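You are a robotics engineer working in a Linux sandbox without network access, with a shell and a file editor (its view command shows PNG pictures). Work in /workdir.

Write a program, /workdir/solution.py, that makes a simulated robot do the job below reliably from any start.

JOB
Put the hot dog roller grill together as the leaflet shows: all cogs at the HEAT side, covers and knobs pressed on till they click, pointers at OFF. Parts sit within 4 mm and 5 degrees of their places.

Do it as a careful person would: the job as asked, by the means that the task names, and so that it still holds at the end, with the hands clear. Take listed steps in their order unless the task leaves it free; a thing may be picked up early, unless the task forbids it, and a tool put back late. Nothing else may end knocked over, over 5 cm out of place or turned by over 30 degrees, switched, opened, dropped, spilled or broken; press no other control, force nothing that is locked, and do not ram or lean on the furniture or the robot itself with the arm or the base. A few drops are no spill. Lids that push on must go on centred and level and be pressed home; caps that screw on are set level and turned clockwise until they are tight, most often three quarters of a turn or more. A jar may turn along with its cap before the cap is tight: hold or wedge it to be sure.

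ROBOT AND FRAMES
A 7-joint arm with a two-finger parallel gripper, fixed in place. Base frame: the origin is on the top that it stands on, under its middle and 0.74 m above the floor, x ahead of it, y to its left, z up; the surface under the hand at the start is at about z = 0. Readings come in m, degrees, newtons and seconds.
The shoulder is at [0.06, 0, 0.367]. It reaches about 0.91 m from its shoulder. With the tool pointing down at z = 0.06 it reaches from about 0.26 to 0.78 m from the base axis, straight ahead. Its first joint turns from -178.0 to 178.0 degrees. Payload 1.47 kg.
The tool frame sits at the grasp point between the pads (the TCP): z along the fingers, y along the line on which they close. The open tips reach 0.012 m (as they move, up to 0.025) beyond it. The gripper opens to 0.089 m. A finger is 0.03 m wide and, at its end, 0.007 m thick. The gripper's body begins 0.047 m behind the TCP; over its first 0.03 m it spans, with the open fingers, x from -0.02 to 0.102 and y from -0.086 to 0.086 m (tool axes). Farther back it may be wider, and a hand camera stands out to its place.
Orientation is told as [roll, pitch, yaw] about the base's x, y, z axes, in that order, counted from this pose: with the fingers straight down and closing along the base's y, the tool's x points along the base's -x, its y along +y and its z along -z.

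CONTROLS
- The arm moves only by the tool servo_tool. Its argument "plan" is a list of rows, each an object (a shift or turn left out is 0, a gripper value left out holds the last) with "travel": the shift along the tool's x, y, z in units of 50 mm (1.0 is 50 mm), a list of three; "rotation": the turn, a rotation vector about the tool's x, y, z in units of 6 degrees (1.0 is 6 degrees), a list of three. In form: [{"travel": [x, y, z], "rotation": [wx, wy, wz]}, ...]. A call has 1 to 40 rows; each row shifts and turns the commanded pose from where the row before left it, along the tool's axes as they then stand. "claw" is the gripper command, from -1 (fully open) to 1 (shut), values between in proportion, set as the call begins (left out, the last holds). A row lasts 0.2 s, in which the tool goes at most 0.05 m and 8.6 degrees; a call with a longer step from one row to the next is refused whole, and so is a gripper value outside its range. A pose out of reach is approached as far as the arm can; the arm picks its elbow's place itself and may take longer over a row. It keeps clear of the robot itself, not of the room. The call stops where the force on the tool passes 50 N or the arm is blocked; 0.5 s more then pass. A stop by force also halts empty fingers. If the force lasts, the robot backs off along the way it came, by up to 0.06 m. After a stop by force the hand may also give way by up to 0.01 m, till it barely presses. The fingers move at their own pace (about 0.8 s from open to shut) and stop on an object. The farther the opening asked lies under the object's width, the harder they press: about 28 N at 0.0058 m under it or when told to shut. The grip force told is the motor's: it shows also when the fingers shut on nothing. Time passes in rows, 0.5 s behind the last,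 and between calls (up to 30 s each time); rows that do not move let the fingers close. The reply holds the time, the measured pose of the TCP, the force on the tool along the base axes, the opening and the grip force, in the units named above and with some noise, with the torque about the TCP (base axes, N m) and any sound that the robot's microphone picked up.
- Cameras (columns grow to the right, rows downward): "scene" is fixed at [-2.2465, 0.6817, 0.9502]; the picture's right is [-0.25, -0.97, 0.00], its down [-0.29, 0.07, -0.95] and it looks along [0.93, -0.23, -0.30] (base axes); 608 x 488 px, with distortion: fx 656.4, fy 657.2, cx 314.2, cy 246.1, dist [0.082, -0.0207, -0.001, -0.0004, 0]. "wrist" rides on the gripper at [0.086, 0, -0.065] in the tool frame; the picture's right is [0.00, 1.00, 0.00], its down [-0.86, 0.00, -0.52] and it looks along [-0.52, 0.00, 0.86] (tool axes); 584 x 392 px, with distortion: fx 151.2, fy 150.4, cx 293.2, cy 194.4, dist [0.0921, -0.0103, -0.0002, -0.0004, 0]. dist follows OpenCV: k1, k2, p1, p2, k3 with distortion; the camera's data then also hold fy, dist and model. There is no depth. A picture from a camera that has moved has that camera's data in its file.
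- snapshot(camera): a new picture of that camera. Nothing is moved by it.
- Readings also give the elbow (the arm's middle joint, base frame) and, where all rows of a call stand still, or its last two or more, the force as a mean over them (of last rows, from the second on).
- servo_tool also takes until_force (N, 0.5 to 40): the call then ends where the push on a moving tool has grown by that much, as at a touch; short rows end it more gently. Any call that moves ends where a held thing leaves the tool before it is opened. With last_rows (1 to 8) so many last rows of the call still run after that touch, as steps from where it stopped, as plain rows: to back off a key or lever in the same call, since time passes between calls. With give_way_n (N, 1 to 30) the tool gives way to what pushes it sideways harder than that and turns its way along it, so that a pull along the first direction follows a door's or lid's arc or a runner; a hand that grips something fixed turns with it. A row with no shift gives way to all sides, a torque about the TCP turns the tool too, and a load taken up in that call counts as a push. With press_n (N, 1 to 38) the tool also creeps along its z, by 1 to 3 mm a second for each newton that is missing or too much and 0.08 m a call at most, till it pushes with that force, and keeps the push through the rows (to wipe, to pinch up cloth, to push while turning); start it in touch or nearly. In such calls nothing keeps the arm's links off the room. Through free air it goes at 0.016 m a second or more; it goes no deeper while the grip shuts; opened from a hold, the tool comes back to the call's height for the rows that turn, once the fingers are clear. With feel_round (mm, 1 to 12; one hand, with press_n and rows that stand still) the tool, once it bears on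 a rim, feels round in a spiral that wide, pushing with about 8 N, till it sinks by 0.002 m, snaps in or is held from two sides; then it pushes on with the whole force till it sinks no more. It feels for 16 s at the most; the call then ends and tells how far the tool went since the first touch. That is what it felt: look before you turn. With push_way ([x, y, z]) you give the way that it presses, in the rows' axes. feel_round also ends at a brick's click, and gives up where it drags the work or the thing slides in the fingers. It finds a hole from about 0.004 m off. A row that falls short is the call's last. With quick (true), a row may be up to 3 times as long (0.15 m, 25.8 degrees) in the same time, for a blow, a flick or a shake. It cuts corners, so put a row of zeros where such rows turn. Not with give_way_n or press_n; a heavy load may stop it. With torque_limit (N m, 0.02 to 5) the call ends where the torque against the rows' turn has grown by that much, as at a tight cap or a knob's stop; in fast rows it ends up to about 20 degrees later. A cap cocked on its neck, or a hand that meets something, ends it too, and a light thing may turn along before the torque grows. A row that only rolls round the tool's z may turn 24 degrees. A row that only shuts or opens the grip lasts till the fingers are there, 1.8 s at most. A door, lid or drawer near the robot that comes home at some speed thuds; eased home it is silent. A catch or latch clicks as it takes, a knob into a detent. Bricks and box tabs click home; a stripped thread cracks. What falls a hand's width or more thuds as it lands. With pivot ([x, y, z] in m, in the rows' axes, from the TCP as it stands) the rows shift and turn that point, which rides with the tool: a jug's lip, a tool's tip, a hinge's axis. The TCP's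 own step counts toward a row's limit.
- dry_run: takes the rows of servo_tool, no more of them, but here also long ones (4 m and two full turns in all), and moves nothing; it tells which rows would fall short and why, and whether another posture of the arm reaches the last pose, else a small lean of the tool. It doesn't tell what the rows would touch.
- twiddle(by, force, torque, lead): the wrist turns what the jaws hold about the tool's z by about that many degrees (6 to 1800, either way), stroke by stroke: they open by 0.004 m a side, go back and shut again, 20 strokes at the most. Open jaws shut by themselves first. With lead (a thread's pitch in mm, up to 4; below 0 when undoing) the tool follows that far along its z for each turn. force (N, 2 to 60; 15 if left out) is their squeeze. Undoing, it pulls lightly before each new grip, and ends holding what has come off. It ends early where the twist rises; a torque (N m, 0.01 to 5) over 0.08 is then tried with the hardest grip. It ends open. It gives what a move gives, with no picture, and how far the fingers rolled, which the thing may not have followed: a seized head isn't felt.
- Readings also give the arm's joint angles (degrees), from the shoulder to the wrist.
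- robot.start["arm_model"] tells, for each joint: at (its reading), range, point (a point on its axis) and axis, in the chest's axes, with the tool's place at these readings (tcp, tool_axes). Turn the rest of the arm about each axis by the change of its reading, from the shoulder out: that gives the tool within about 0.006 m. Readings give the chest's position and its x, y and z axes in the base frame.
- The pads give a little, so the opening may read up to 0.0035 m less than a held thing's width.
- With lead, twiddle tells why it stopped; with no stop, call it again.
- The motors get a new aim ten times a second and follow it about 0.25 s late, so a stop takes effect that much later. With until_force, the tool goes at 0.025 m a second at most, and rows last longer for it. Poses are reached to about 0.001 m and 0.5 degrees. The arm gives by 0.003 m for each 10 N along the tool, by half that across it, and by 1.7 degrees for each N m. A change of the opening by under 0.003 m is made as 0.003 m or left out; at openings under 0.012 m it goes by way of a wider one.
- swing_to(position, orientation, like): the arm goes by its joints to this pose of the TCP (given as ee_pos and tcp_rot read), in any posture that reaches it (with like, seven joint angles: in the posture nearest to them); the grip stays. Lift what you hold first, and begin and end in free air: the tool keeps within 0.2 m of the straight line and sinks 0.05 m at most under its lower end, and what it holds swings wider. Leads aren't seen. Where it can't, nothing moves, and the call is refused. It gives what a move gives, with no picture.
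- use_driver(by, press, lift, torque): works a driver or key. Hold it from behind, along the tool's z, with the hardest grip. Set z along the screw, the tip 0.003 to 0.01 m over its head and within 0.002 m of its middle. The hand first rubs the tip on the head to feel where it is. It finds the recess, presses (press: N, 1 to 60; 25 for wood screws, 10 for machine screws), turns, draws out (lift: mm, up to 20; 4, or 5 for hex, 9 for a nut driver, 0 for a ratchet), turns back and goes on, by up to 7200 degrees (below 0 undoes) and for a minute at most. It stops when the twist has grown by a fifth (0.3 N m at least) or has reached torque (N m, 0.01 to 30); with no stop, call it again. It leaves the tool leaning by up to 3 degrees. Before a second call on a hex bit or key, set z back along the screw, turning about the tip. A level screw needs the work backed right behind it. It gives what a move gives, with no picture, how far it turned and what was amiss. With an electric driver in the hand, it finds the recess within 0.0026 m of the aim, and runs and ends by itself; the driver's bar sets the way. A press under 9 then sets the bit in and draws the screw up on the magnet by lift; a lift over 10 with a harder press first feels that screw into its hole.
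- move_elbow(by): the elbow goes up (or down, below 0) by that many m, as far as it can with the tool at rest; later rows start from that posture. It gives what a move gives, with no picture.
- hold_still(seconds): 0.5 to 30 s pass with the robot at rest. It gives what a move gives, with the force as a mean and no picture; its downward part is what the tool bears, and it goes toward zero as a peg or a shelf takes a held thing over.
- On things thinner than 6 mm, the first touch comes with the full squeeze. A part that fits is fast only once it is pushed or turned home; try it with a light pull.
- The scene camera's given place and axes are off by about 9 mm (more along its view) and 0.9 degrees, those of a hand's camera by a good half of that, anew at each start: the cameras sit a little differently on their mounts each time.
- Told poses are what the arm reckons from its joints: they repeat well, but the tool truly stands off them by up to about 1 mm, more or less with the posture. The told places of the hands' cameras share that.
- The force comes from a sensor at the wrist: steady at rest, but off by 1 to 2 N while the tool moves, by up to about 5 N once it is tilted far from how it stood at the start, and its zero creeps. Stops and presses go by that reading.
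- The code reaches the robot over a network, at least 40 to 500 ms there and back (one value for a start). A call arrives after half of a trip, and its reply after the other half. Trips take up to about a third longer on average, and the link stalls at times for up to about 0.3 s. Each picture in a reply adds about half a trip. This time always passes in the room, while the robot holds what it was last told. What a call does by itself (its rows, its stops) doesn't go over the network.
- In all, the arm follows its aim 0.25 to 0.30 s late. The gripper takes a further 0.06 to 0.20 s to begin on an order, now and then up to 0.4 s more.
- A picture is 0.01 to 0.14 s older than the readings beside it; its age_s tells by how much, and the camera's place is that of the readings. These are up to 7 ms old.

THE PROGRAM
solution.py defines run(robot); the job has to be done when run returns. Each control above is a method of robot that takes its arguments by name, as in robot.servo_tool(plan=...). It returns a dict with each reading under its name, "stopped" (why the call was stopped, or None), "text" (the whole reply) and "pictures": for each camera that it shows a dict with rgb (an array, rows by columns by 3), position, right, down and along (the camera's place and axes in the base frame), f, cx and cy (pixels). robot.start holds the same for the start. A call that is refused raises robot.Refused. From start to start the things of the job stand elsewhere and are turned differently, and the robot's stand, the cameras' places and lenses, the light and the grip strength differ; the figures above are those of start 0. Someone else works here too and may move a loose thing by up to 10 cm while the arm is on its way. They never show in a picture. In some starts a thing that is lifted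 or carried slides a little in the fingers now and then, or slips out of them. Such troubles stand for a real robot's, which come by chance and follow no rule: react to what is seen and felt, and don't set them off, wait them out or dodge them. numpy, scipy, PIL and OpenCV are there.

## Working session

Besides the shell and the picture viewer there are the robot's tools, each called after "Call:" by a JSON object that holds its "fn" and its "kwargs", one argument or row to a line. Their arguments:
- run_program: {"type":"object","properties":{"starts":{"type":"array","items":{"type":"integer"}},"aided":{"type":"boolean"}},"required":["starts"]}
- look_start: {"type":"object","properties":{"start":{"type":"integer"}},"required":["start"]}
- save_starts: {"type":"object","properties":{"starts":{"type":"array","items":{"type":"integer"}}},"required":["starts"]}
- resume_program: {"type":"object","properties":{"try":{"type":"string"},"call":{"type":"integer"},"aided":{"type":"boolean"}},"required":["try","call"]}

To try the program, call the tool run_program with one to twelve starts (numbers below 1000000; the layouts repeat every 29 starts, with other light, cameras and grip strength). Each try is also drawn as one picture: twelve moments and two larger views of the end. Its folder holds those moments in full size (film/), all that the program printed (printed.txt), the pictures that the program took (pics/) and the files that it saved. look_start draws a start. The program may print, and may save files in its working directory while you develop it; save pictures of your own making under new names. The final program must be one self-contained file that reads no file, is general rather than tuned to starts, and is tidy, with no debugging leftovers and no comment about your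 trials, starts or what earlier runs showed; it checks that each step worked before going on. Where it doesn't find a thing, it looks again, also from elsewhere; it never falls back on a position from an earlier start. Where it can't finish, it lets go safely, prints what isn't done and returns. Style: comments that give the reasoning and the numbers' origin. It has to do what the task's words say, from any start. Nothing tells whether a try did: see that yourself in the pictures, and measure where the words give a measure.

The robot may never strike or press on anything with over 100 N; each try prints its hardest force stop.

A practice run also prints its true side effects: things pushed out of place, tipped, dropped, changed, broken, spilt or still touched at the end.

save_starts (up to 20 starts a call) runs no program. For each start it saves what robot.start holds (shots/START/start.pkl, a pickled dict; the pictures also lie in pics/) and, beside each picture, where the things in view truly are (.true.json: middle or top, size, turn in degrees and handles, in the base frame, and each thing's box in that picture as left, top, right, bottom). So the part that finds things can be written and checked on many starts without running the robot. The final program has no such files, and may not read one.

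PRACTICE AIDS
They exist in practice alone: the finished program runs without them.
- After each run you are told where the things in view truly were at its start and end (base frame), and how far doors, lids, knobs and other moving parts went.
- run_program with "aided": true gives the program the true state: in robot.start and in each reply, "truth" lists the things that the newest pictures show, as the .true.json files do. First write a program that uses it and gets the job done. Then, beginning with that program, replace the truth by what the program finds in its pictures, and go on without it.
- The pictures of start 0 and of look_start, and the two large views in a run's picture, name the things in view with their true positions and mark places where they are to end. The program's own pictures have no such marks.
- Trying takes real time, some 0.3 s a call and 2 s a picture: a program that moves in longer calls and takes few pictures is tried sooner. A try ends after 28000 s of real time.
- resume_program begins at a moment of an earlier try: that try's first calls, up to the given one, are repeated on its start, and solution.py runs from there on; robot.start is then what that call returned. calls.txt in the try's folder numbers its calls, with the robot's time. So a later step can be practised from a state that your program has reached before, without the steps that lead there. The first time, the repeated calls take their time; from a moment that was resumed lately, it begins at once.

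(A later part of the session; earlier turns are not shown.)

```bash
cd /workdir && cat src/f_plan.py
```

```text
# ---------------------------------------------------------------- planning

first = operator.itemgetter(0)
CARRY = 0.175       # at this height of the TCP a held part clears the grill by 2 cm


def aloft(T):
    return raised(T, max(CARRY - T[2, 3], 0))


@functools.cache
def hand_points(gap):
    """Points (tool frame) through the hand, with 2 mm to spare. The fingers' last 8 mm
    are left out, which come close to what a part lies on by design."""
    half = gap / 2 / MM
    camera = apply(frame(0.086, 0, -0.065) @ tilt(about_y=-31),
                   filled(box((-19, 19), (-19, 19), (-25, 2)), 0.02))
    boxes = [box((-22, 22), (-56, 56), (-77, -45)), box((-38, 38), (-56, 56), (-200, -75)),  # body
             box((-60, 85), (-20, 20), (-124, -82)),                    # the camera's bracket
             box((-14, 14), (-55 - 0.76 * half, 55 + 0.76 * half), (-75, -33))]     # knuckles
    for s in (-1, 1):
        boxes += [box((-15, 15), (s * half, s * (half + 8)), (-5, 17)),
                  box((-16, 16), (s * half, s * (half + 16)), (-35, -5))]
    return np.vstack([camera] + [filled(b, 0.02) for b in boxes])


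def strain(T):
    """A cost for how near a pose is to the arm's limits; infinite beyond them."""
    roll, lean, side = stance(T)[3:]
    out, up = wrist(T)
    # Margins in cm to the stretched arm, and to the folded one (found by dry runs).
    margins = 100 * np.array([0.643 - np.hypot(out, up), out - 0.105])
    # Folded that tightly, the elbow goes out to the side, which uses up some of the roll.
    if abs(roll) > (160 if np.hypot(out, up) > 0.14 else 110) or margins.min() < 0:
        return np.inf
    return 2 * (roll / 160) ** 4 + np.hypot(lean, 1.5 * side) / 10 + np.sum(np.maximum(2.5 - margins, 0) ** 2) / 2


def crowding(room, poses, points, margin, but=None):
    """A cost for how far within a margin the points that ride with the tool, and the
    forearm, come to things in any of some poses; infinite if they touch."""
    points = apply(np.asarray(poses), points)
    gaps = [distance(points, T, b).min() for T, b in room.obstacles() if T is not but]
    gaps.append(distance(np.vstack([forearm(T) for T in poses]),
                         room.leaflet, LEAFLET_BOX).min() - 0.055)
    if min(gaps) < 0:
        return np.inf
    # Walls stand right behind some of the table's edges.
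    overhang = room.ground.read(room.off_table, points).max()
    return 4 * np.sum(np.maximum(1 - np.array(gaps) / margin, 0) ** 2) + 60 * overhang


def stand(room, T, gap, but=None):
    """The cost of going down to a tool pose and working there."""
    cost = strain(T)
    tips = apply(T, corners(box((-15, 15), (-7 - gap / 2 / MM, 7 + gap / 2 / MM), (25, 25))))
    if cost == np.inf or tips[:, 2].min() < 0.0015:
        return np.inf
    cost += sum(6 for F in room.failures if np.all(np.less(apart(F, T), (0.015, 8))))
    return cost + crowding(room, [raised(T, dz) for dz in (0, 0.04, 0.08, 0.12)],
                           hand_points(gap), 0.015, but)


def easiest(room, kind, pose, grasp, gap, but=None):
    """The cost of a grasp on a part at a pose, and the likeness of the part that suits it best."""
    return min(((stand(room, pose @ like @ grasp, gap, but), like) for like in kind.likenesses),
               key=first)


def ways_in(room, kind, goal):
    """For each grasp that can put a part at its goal: (cost, grasp, its pose on the grill)."""
    ways = []
    for grasp, cost, final in kind.grasps():
        if final:
            more, like = easiest(room, kind, room.grill @ goal, grasp, kind.release)
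            if more < np.inf:
                ways.append((cost + more, grasp, goal @ like))
    return sorted(ways, key=first)


def best_way(room, kind, pose, ways):
    """The cheapest of some ways for a part that lies at a pose, with the pick's cost added."""
    best = (np.inf, None, None)
    for cost, grasp, end in ways:
        if cost < best[0]:
            more, like = easiest(room, kind, pose, grasp, kind.opening, pose)
            best = min(best, (cost + more, like @ grasp, end @ inv(like)), key=first)
    return best


def free_spots(room, kind, pose):
    """Poses on bare table in easy reach with room for the fingers, the nearest first."""
    spots = [frame(*hand_pose(r, bearing, 0)[:2, 3], kind.heights[0], yaw)
             for r in np.arange(0.3, 0.66, 0.05) for bearing in range(-110, 111, 5)
             for yaw in range(0, 360, 30)]
    patch = filled(kind.bulk * [1, 1, 0] + np.outer([-1, 1], [0.025, 0.025, 0]), 0.01)
    bare = room.ground.bare.astype(np.float32)
    for spot in sorted(spots, key=lambda T: apart(T, pose)[0]):
        if room.ground.read(bare, apply(spot, patch)).min() > 0.9:
            yield spot


def way_round(room, kind, pose, ways):
    """For a part that can't go in as it lies: a grasp, and a spot from which it can."""
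    picks = sorted(((cost + stand(room, pose @ like @ grasp, kind.opening, pose), like @ grasp)
                    for grasp, cost, _ in kind.grasps() for like in kind.likenesses), key=first)
    picks = [grasp for cost, grasp in picks if cost < min(picks[0][0] + 2, 1e9)]
    for bound in (6, np.inf):
        for spot in free_spots(room, kind, pose) if picks and ways else ():
            grasp = next((g for g in picks if stand(room, spot @ g, kind.opening, pose) < bound), None)
            if grasp is not None and (best_way(room, kind, spot, ways)[0]
                                      < ways[0][0] + bound):
                return grasp, spot
    raise Trouble(f'there is no way to bring the {kind.name} in')


def at_height(T, z):
    return raised(T, z - T[2, 3])


def best_route(room, routes, points):
    """Of some (cost, waypoints), the waypoints that are cheapest with crowding added."""
    best, least = None, np.inf
    for cost, way in sorted(routes, key=first):
        if cost < least:
            poses = np.vstack([sweep(*leg) for leg in itertools.pairwise(way)])
            cost += crowding(room, poses, points, 0.02)
            if cost < least and all(strain(T) < np.inf for T in poses):
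                best, least = way, cost
    return best


def high_routes(A, B):
    """The direct way at carrying height or above, and ways by an arc nearer to the robot
    or higher up."""
    A, B = aloft(A), aloft(B)
    yield 0, [A, B]
    for r, z in itertools.product((0.45, 0.36, 0.28), (CARRY, 0.24, 0.34)):
        arc = [hand_pose(r, s[1], z, s[3]) for s in (stance(A), stance(B))]
        yield 0.5 + 10 * (z - CARRY), [A, *arc, B]


def low_routes(room, A, B, points, load):
    """Ways for a part, whose points are the load, that keep low and over bare table for as
    long as they can, so that little harm is done if it slips."""
    heights = room.heights()
    a, b = stance(A), stance(B)
    vias = itertools.product(np.arange(0.25, 0.66, 0.1), np.linspace(a[1], b[1], 5), (a[3], b[3]))
    for corners_ in [[A, B]] + [[A, moved(B, *via), B] for via in vias]:
        legs = [sweep(*leg) for leg in itertools.pairwise(corners_)]
        poses = np.vstack(legs)
        at = apply(poses, points)
        needed = poses[:, 2, 3] + (room.ground.read(heights, at) + 0.015 - at[..., 2]).max(1)
        # It goes up only once, just before it has to.
        low, high = max(needed[0], A[2, 3]), max(needed.max(), A[2, 3], B[2, 3])
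        k = np.argmax(np.append(needed[1:] > low + 0.004, True))
        ends = np.cumsum([len(leg) for leg in legs]) - 1
        way = ([at_height(poses[i], low) for i in [0, *ends[ends < k], k]]
               + [at_height(poses[i], high) for i in [k, *ends[ends > k]]])
        at = apply(poses, load)
        travel = np.linalg.norm(np.diff(at, axis=0), axis=-1).mean(1)
        under = room.ground.read(heights, at[1:]).mean(1) - heights.min()
        yield 5 * np.sum(travel * (1 + 60 * under + (np.arange(len(travel)) >= k))), way
```

```bash
cd /workdir && cat src/g_job.py dbg.py
```

```text
# ---------------------------------------------------------------- the job

# The leaflet's steps in their order, with each part's pose on the grill.
STEPS = ([(PAN, frame(0, 0.03, 0.05))]
         + [(ROLLER, frame(0.0004, y * MM, 0.086)) for y in (102, 66, 30, -6, -42)]
         + [(COVER, frame(x, 0.03, 0.1, 90)) for x in (-0.12, 0.12)]
         + [(KNOB, frame(x, -0.108, 0.0504, 90)) for x in (-0.085, 0.085)])


class Job:
    def __init__(self, robot):
        self.arm = Arm(robot)
        self.room = None
        self.held = None        # (kind, its pose in the tool's frame)
        self.surveys = 0

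    # ------------------------------------------------------------ looking

    def begin(self):
        """Find the grill, calibrate the camera on it, and map the table."""
        arm = self.arm
        arm.servo(raised(arm.tool, 0.4 - arm.tool[2, 3]))
        arm.swing(hand_pose(0.36, polar(arm.tool)[1], 0.4, 0, 10))
        arm.servo(arm.aim)
        views = [arm.look()]
        bearing = polar(spot_grill(views))[1]
        for turn in (45, -45, 0):
            arm.glide(hand_pose(0.42, bearing + turn, 0.36, 0, 20))
            arm.servo(arm.aim)
            views.append(arm.look())
        grill, share = find_grill(views[-1], spot_grill(views))
        print('first', share)  # DEV
        r, bearing = polar(grill)
        close = []
        for roll in (-100, 0, 100):
            arm.glide(hand_pose(max(r, 0.28), bearing, 0.24, roll))
            arm.servo(arm.aim)
            close.append(arm.look())
        grill, share = calibrate(close, views, grill)
        print('grill', grill[:2, 3].round(4), round(heading(grill[:, 0]), 1), round(share, 2), (arm.mount[:3, 3] / MM).round(1), Rotation.from_matrix(arm.mount[:3, :3]).as_rotvec(degrees=True).round(2))  # DEV
        _pk.dump((grill, arm.mount), open('cal.pkl', 'wb'))  # DEV
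        self.room = Room(views + close, grill)
        self.room.take_stock(views + close)

    def survey(self):
        """Look over the whole table again, from other places each time."""
        self.surveys += 1
        bearing = polar(self.room.grill)[1] + (0, 14, -14)[self.surveys % 3]
        r, z, lean = ((0.42, 0.34, 20), (0.38, 0.3, 8))[self.surveys % 2]
        views = []
        for turn in (60, 25, -25, -55):
            self.travel(hand_pose(r, bearing + turn, z, 0, lean))
            if self.arm.gap < 0.08:
                self.arm.fingers(OPEN)
            views.append(self.arm.look())
        self.room.take_stock(views)

    def screens(self):
        """What hides the grill's edges."""
        held = [(self.arm.tool @ self.held[1], self.held[0].bulk)] if self.held else []
        return self.room.fitted() + held

    def check_grill(self, view):
        """The grill stands loose, so make sure that it is where it was."""
        room = self.room
        pose, share = fit([view], grill_edges, room.grill, (3, 3, 0, 0, 0, 1), (4, 3, 2), self.screens())
        print('  check grill', ((inv(room.grill) @ pose)[:3, 3] / MM).round(1), round(heading((inv(room.grill) @ pose)[:, 0]), 2), round(share, 2))  # DEV

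    # ------------------------------------------------------------ moving

    def load(self, sag=True):
        """Points through what the hand holds, in the tool's frame."""
        if not self.held:
            return np.zeros((0, 3))
        kind, grip = self.held
        return apply(grip, filled(kind.bulk - np.outer([sag, 0], [0, 0, kind.sag]), 0.02))

    def way_out(self, points):
        """Where to go up from; what lies under the stand's plate is drawn out first."""
        start = self.arm.aim
        ways = [(0, start)]
        for yaw, length in itertools.product(range(0, 360, 45), (0.02, 0.05)):
            way = frame(yaw=heading(start[:, 0]) + yaw)[:3, 0]
            ways.append((3 + 30 * length, shifted(start, way * length)))
        best, least = start, np.inf
        for cost, T in sorted(ways, key=first):
            if cost < least:
                poses = np.vstack([sweep(start, T)[1:], sweep(T, aloft(T))])
                cost += strain(aloft(T)) + crowding(self.room, poses, points, 0.008)
                if cost < least:
                    best, least = T, cost
        return best

    def travel(self, target):
        """Go to a pose, leaving and arriving upright."""
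        arm, room = self.arm, self.room
        hand = hand_points(round(arm.gap, 3))
        start = self.way_out(np.vstack([hand, self.load(sag=False)]))
        if start is not arm.aim:
            print('  draw out', ((start - arm.aim)[:3, 3] / MM).round())  # DEV
            arm.servo(start, 0.01)
        # The tips stand 8 mm beyond the hand's points.
        points = np.vstack([hand, self.load(), [[0, 0, TIP]]])
        way = self.held and best_route(room, low_routes(room, start, target, points, self.load()), points)
        if self.held: print('  route', way and [tuple(float(x) for x in stance(T)[:4].round(2)) for T in way])  # DEV
        way = way or best_route(room, high_routes(start, target), points)
        if not way:
            raise Trouble('the way is blocked')
        for pose in way + [target]:
            distance, angle = apart(arm.aim, pose)
            if angle > 1 or np.hypot(*(pose - arm.aim)[:2, 3]) > 0.005:
                arm.glide(pose)
            elif distance > 0.0005 or pose is target:
                arm.servo(pose, 0.02 if self.held else 0.03)
        if np.any(np.greater(apart(arm.tool, target), (0.004, 2))):
            raise Trouble('the arm fell short')

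    # ------------------------------------------------------------ picking

    def choose(self, kind, pose, ways):
        """A grasp for a part, and where it goes: onto the grill, or else to a free spot."""
        cost, grasp, end = best_way(self.room, kind, pose, ways)
        if cost < np.inf:
            return grasp, end, True
        return (*way_round(self.room, kind, pose, ways), False)

    def refind(self, kind, pose, views):
        """Settle a loose part on close views; whoever else works here may have moved it."""
        found, share = locate(kind, views, pose, self.room.screens())
        print('  refind', ((inv(pose) @ found)[:3, 3] / MM).round(1), round(heading((inv(pose) @ found)[:, 0]), 1), round(share, 2), self.err(kind, found))  # DEV
        if share < kind.likely:
            raise Trouble(f'the {kind.name} is not where it was seen')
        pose[:] = kind.refine(found, views, self.room.screens())

    def fetch(self, kind, ways):
        arm, room = self.arm, self.room
        poses = [pose for other, pose in room.loose if other is kind]
        if not poses:
            raise Trouble(f'no {kind.name} is to be seen')
        pose = min(poses, key=lambda T: best_way(room, kind, T, ways)[0])
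        grasp, end, final = self.choose(kind, pose, ways)
        self.travel(raised(pose @ grasp, 0.1))
        views = [arm.look()]
        self.refind(kind, pose, views)
        grasp, end, final = self.choose(kind, pose, ways)
        print('  plan', final, _f(stance(pose @ grasp), 2), _f(stance((room.grill if final else BASE) @ end @ grasp), 2))  # DEV
        arm.fingers(kind.opening)
        if np.any(np.greater(apart(arm.aim, raised(pose @ grasp, 0.1)), (0.03, 20))):
            self.travel(raised(pose @ grasp, 0.1))
        arm.servo(raised(pose @ grasp, 0.035))
        views.insert(0, arm.look())
        self.refind(kind, pose, views)
        target = pose @ grasp
        room.failures.append(target)
        arm.servo(raised(target, 0.03))
        arm.servo(target, 0.005, until_force=5)
        if apart(arm.tool, target)[0] > 0.003:
            raise Trouble(f'the fingers met something over the {kind.name}')
        arm.fingers(0)
        if abs(arm.gap - kind.width) > 0.0025:
            arm.fingers(kind.opening)
            raise Trouble(f'the fingers missed the {kind.name}')
        room.failures.pop()
        room.loose = [item for item in room.loose if item[1] is not pose]
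        arm.width = kind.width
        # The fingers have centred the part between them.
        self.held = kind, inv(grasp) @ frame(z=target[2, 3] - arm.tool[2, 3])
        arm.servo(raised(arm.aim, 0.02), 0.005)
        self.measure_grip(arm.look())
        return end, final

    def measure_grip(self, view):
        """See how the part sits in the fingers, in which it may slide."""
        kind, grip = self.held
        pose, share = kind.in_hand(view, view.tool @ grip, self.room.screens() + self.room.fitted())
        new = inv(view.tool) @ pose
        print('  grip', ((new[:3, 3] - grip[:3, 3]) / MM).round(1), Rotation.from_matrix(new[:3, :3] @ grip[:3, :3].T).as_rotvec(degrees=True).round(1), round(share, 2), self.err(kind, pose, view.tool))  # DEV
        if share > 0.4:
            self.held = kind, new

    # ------------------------------------------------------------ putting in

    def let_go(self):
        self.arm.fingers(self.held[0].release)
        self.held = None
        self.arm.servo(raised(self.arm.aim, 0.045), 0.01)

    def park(self, spot):
        """Set the held part down on the table."""
        kind, grip = self.held
        self.travel(raised(spot @ inv(grip), 0.035))
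        self.arm.servo(raised(spot @ inv(grip), -0.012), 0.002, until_force=4)
        self.let_go()
        self.room.loose.append((kind, spot))

    def put_in(self, end):
        arm, room = self.arm, self.room
        kind = self.held[0]

        def place(grill):
            return grill @ end @ inv(self.held[1])

        self.travel(raised(place(room.grill), kind.hover + 0.003))
        for _ in range(3):
            arm.servo(raised(place(room.grill), kind.hover + 0.003))
            view = arm.look()
            self.measure_grip(view)
            self.check_grill(view)
            grill, share = fit([view], grill_edges, room.grill, (1, 1, 0.5, 0, 0, 0.2), screens=self.screens())
            print('  local grill', ((inv(room.grill) @ grill)[:3, 3] / MM).round(1), round(heading((inv(room.grill) @ grill)[:, 0]), 2), round(share, 2))  # DEV
            target = place(grill)
            arm.servo(raised(target, kind.hover))
            arm.servo(raised(target, -0.005), 0.002, until_force=6, give_way_n=2)
            print('  touch at', ((inv(grill) @ arm.tool - inv(grill) @ target)[:3, 3] / MM).round(1), round(apart(arm.tool, target)[1], 1), arm.state['force'], arm.state['moment'])  # DEV
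            if arm.tool[2, 3] - target[2, 3] < kind.seated:
                break
        else:
            room.failures.append(target)
            raise Trouble(f'the {kind.name} does not go in')
        clicked = kind.clicks and self.press()
        self.let_go()
        return clicked

    def press(self):
        self.arm.servo(raised(self.arm.aim, -0.016), 0.001, until_force=30)
        return 'snap' in self.arm.state.get('heard', '')

    def recover(self):
        """Get the hand free and up, and see where things are now."""
        arm = self.arm
        if self.held and arm.width:
            kind, grip = self.held
            self.park(next(spot for spot in free_spots(self.room, kind, arm.tool)
                           if stand(self.room, spot @ inv(grip), kind.release) < 8))
        if self.held:  # DEV
            _drop(self)  # DEV
        self.held = None
        self.survey()

    def install(self, kind, goal):
        ways = ways_in(self.room, kind, goal)
        troubled = False
        for _ in range(6):
            try:
                if troubled:
                    self.recover()
                    troubled = False
                end, final = self.fetch(kind, ways)
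                if not final:
                    self.park(end)
                    continue
                clicked = self.put_in(end)
                view = self.arm.look()
                pose, share = fit([view], kind.edges, self.room.grill @ goal, (3, 3, 2, 0, 0, 3))
                d = inv(self.room.grill @ goal) @ pose
                print('  RESULT', kind.name, clicked, (d[:3, 3] / MM).round(1), round(heading(d[:, 0]), 1), round(share, 2), self.err(kind, self.room.grill @ goal))  # DEV
                self.room.placed.append((kind, goal))
                return True
            except Trouble as trouble:
                print(f'TROUBLE {kind.name}: {trouble}')
                troubled = True
        return False

    def err(self, kind, pose, axes=None):  # DEV
        return _err(self.arm.robot, kind, pose, axes)  # DEV


def run(robot):
    job = Job(robot)
    job.begin()
    for kind, goal in STEPS:
        print('==', kind.name, goal[:2, 3])  # DEV
        if not job.install(kind, goal):
            print(f'Not done: the {kind.name} and all that comes after it.')
            break
    job.travel(hand_pose(max(polar(job.room.grill)[0], 0.3), polar(job.room.grill)[1], 0.26))
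    job.arm.look()


# ==== development only
import pickle as _pk, time as _tm, builtins as _bi
_lines=[]
def print(*a): _lines.append(' '.join(str(x) for x in a))
def _f(v,n=1,s=1): return '['+' '.join(f'{x*s:.{n}f}' for x in v)+']'
class Rec:
    def __init__(s,r):
        s._r=r; s.start=r.start; s.Refused=r.Refused; s.log=[('start',{},r.start)]; s.truth=r.start.get('truth')
    def __getattr__(s,n):
        def f(**k):
            try: out=getattr(s._r,n)(**k)
            except s.Refused as e:
                s.log.append((n,k,str(e))); print(f'  #{len(s.log)-1} {n} REFUSED',e); raise
            s.log.append((n,k,out))
            if out.get('truth'): s.truth=out['truth']
            kk=' '.join(f"{a[:5]}={len(b) if a=='plan' else (round(b,2) if isinstance(b,float) else b)}" for a,b in k.items() if a not in('position','orientation','like'))
            if n=='snapshot': print(f'  #{len(s.log)-1} snap')
            elif 'ee_pos' in out:
                known=('time_s','ee_pos','tcp_rot','force','moment','finger_gap','grasp_force','joint angles','elbow','chest position','chest axes','text','pictures','truth','stopped','mean force')
                st=(out['stopped'] or '').replace('the force on the tool changed by as much as was asked','TOUCH').split('; the commanded')[0]
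                print(f'  #{len(s.log)-1} {n[:5]}',kk,'t%.0f'%out['time_s'],_f(out['ee_pos'],1,1000),_f(out['tcp_rot']),'F'+_f(out['force']),'M'+_f(out['moment'],2),'g%.1f'%(out['finger_gap']*1000),'q'+_f(out['joint angles'],0),st,{a:b for a,b in out.items() if a not in known and not a.startswith(('joints allow','stopped in'))} or '')
            else: print(f'  #{len(s.log)-1} {n}',out.get('text','')[:300])
            return out
        return f
_run=run
def run(robot):
    r=Rec(robot)
    try: _run(r)
    finally:
        _pk.dump(r.log,open('log.pkl','wb'))
        print('cpu',_tm.process_time())
        open('trace.txt','w').write('\n'.join(_lines)+'\n')
def _err(r,kind,pose,axes=None):
    """truth minus estimate, in the part's (or given) axes"""
    T=[t for t in (r.truth or []) if t['name']==kind.name]
    if not T: return ''
    c=apply(pose,kind.bulk.mean(0))
    t=min(T,key=lambda t:np.linalg.norm(np.array(t['centre'])-c))
    R=(pose if axes is None else axes)[:3,:3]
    a=wrap(t['yaw']+(90 if kind in(COVER,KNOB) else 0)-heading(pose[:,0])); per={PAN:90,COVER:180}.get(kind,360); a=(a+per/2)%per-per/2
    return 'TRUE'+_f(R.T@(np.array(t['centre'])-c),1,1000)+f' yaw{a:.1f} tilt{t["tilt"]}'
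def _drop(job):
    arm=job.arm; k,g=job.held; p=(arm.tool@g)[:3,3]; arm.robot.hold_still(seconds=1); arm.look()
    T=sorted([t for t in arm.robot.truth or [] if t['name']==k.name],key=lambda t:np.hypot(*(t['centre']-p)[:2]))
    print('  DROPPED',k.name,'from',_f(p,0,1000),'grill frame',_f(apply(inv(job.room.grill),p),0,1000),[(t['centre'],t['yaw'],t['tilt'],t['foot_top_z']) for t in T[:2]])
```

Call:
{"fn": "run_program", "kwargs": {
  "starts": [30,35,33,36],
  "aided": true
}}

```text
start 30: the program ran to its end; ended at 744 s after 482 calls; force stops 0; side effects: none; picture: runs/018_start30/film.png
truly, at the start (base frame, m): roller grill middle [0.27, -0.219, 0.055], turned -86.0 degrees; roller middle [0.292, 0.185, 0.024], turned -14.0 degrees; roller middle [0.281, 0.138, 0.024], turned 166.0 degrees; roller middle [0.27, 0.093, 0.024], turned -14.0 degrees; roller middle [0.259, 0.048, 0.024], turned -14.0 degrees; roller middle [0.248, 0.001, 0.024], turned 166.0 degrees; bearing cover middle [0.361, -0.506, 0.008], turned -3.0 degrees; bearing cover middle [0.433, -0.532, 0.008], turned -6.0 degrees; control knob middle [0.387, -0.692, 0.01], turned -138.0 degrees; grill leaflet middle [0.537, -0.183, 0.133], turned -91.0 degrees; drying cradle middle [0.27, 0.093, 0.012], turned -104.0 degrees
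truly, at the end (base frame, m): roller grill middle [0.27, -0.22, 0.055], turned -86.0 degrees; drip pan middle [0.301, -0.218, 0.059], turned -86.0 degrees; roller middle [0.372, -0.213, 0.086], turned -86.0 degrees; roller middle [0.336, -0.216, 0.086], turned -86.0 degrees; roller middle [0.3, -0.217, 0.086], turned -86.0 degrees; roller middle [0.264, -0.219, 0.086], turned -86.0 degrees; roller middle [0.228, -0.222, 0.086], turned -86.0 degrees; bearing cover middle [0.292, -0.098, 0.108], turned 93.0 degrees; control knob middle [0.168, -0.311, 0.06], turned -86.0 degrees; bearing cover middle [0.308, -0.338, 0.109], turned 94.0 degrees; control knob middle [0.157, -0.141, 0.06], turned -86.0 degrees; grill leaflet middle [0.537, -0.183, 0.133], turned -91.0 degrees; drying cradle middle [0.27, 0.093, 0.012], turned -103.0 degrees

start 35: the program ran to its end; ended at 709 s after 366 calls; force stops 0; side effects: none; picture: runs/018_start35/film.png
truly, at the start (base frame, m): roller grill middle [0.286, 0.023, 0.055], turned -84.0 degrees; drip pan middle [0.139, -0.254, 0.009], turned -102.0 degrees; roller middle [0.294, 0.409, 0.024], turned 2.0 degrees; roller middle [0.296, 0.361, 0.024], turned -178.0 degrees; roller middle [0.298, 0.315, 0.024], turned 2.0 degrees; roller middle [0.3, 0.268, 0.024], turned 2.0 degrees; roller middle [0.302, 0.22, 0.024], turned -178.0 degrees; bearing cover middle [0.322, -0.25, 0.008], turned -26.0 degrees; bearing cover middle [0.453, -0.322, 0.008], turned 23.0 degrees; control knob middle [0.357, -0.466, 0.01], turned 8.0 degrees; grill leaflet middle [0.58, 0.074, 0.133], turned -86.0 degrees; drying cradle middle [0.298, 0.314, 0.012], turned -88.0 degrees
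truly, at the end (base frame, m): roller grill middle [0.286, 0.023, 0.055], turned -83.0 degrees; drip pan middle [0.315, 0.026, 0.059], turned -83.0 degrees; roller middle [0.387, 0.035, 0.086], turned -83.0 degrees; roller middle [0.352, 0.029, 0.086], turned -83.0 degrees; roller middle [0.316, 0.027, 0.086], turned -83.0 degrees; roller middle [0.28, 0.023, 0.086], turned -83.0 degrees; roller middle [0.244, 0.018, 0.086], turned -83.0 degrees; bearing cover middle [0.329, -0.093, 0.108], turned 96.0 degrees; control knob middle [0.169, 0.095, 0.062], turned -84.0 degrees; bearing cover middle [0.302, 0.145, 0.108], turned 96.0 degrees; control knob middle [0.188, -0.074, 0.06], turned -84.0 degrees; grill leaflet middle [0.58, 0.074, 0.133], turned -86.0 degrees; drying cradle middle [0.299, 0.312, 0.012], turned -88.0 degrees

start 33: the program ran to its end; ended at 636 s after 359 calls; force stops 0; side effects: none; picture: runs/018_start33/film.png
truly, at the start (base frame, m): roller grill middle [0.284, 0.113, 0.055], turned -95.0 degrees; drip pan middle [0.215, -0.16, 0.009], turned 27.0 degrees; roller middle [0.327, 0.523, 0.024], turned -23.0 degrees; roller middle [0.308, 0.479, 0.024], turned 157.0 degrees; roller middle [0.29, 0.437, 0.024], turned -23.0 degrees; roller middle [0.272, 0.393, 0.024], turned -23.0 degrees; roller middle [0.254, 0.349, 0.024], turned 157.0 degrees; bearing cover middle [0.381, -0.2, 0.008], turned 1.0 degrees; control knob middle [0.217, -0.333, 0.01], turned -112.0 degrees; bearing cover middle [0.529, -0.216, 0.008], turned -156.0 degrees; control knob middle [0.341, -0.388, 0.01], turned -117.0 degrees; grill leaflet middle [0.568, 0.13, 0.133], turned -97.0 degrees; drying cradle middle [0.29, 0.436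, 0.012], turned -113.0 degrees
truly, at the end (base frame, m): roller grill middle [0.284, 0.113, 0.055], turned -95.0 degrees; drip pan middle [0.314, 0.111, 0.059], turned 174.0 degrees; roller middle [0.35, 0.107, 0.086], turned -95.0 degrees; roller middle [0.242, 0.117, 0.086], turned -95.0 degrees; roller middle [0.279, 0.114, 0.086], turned -95.0 degrees; roller middle [0.314, 0.11, 0.086], turned -95.0 degrees; roller middle [0.386, 0.105, 0.086], turned -95.0 degrees; bearing cover middle [0.303, -0.01, 0.108], turned 85.0 degrees; control knob middle [0.169, 0.037, 0.06], turned -105.0 degrees; bearing cover middle [0.325, 0.229, 0.108], turned -95.0 degrees; control knob middle [0.184, 0.207, 0.06], turned -94.0 degrees; grill leaflet middle [0.568, 0.13, 0.133], turned -97.0 degrees; drying cradle middle [0.292, 0.44, 0.012], turned -113.0 degrees

start 36: the program ran to its end; ended at 606 s after 349 calls; force stops 0; side effects: none; picture: runs/018_start36/film.png
truly, at the start (base frame, m): roller grill middle [0.295, -0.256, 0.055], turned -90.0 degrees; drip pan middle [0.129, -0.566, 0.009], turned -93.0 degrees; roller middle [0.212, 0.147, 0.024], turned 29.0 degrees; roller middle [0.236, 0.105, 0.024], turned -151.0 degrees; roller middle [0.258, 0.065, 0.024], turned 29.0 degrees; roller middle [0.281, 0.024, 0.024], turned 29.0 degrees; roller middle [0.305, -0.018, 0.024], turned -151.0 degrees; bearing cover middle [0.33, -0.571, 0.008], turned 3.0 degrees; control knob middle [0.27, -0.61, 0.01], turned 3.0 degrees; bearing cover middle [0.554, -0.615, 0.008], turned -40.0 degrees; control knob middle [0.259, -0.677, 0.01], turned 9.0 degrees; grill leaflet middle [0.588, -0.236, 0.133], turned -91.0 degrees
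truly, at the end (base frame, m): roller grill middle [0.295, -0.256, 0.055], turned -90.0 degrees; drip pan middle [0.324, -0.256, 0.059], turned -90.0 degrees; roller middle [0.397, -0.256, 0.086], turned -90.0 degrees; roller middle [0.361, -0.256, 0.086], turned -90.0 degrees; roller middle [0.325, -0.256, 0.086], turned -90.0 degrees; roller middle [0.289, -0.256, 0.086], turned -90.0 degrees; roller middle [0.252, -0.256, 0.086], turned -90.0 degrees; bearing cover middle [0.325, -0.136, 0.108], turned 90.0 degrees; control knob middle [0.27, -0.61, 0.01], turned 3.0 degrees; bearing cover middle [0.576, -0.635, 0.008], turned -46.0 degrees; control knob middle [0.259, -0.677, 0.01], turned 9.0 degrees; grill leaflet middle [0.588, -0.236, 0.133], turned -91.0 degrees; drying cradle middle [0.259, 0.067, 0.012], turned -62.0 degrees
```

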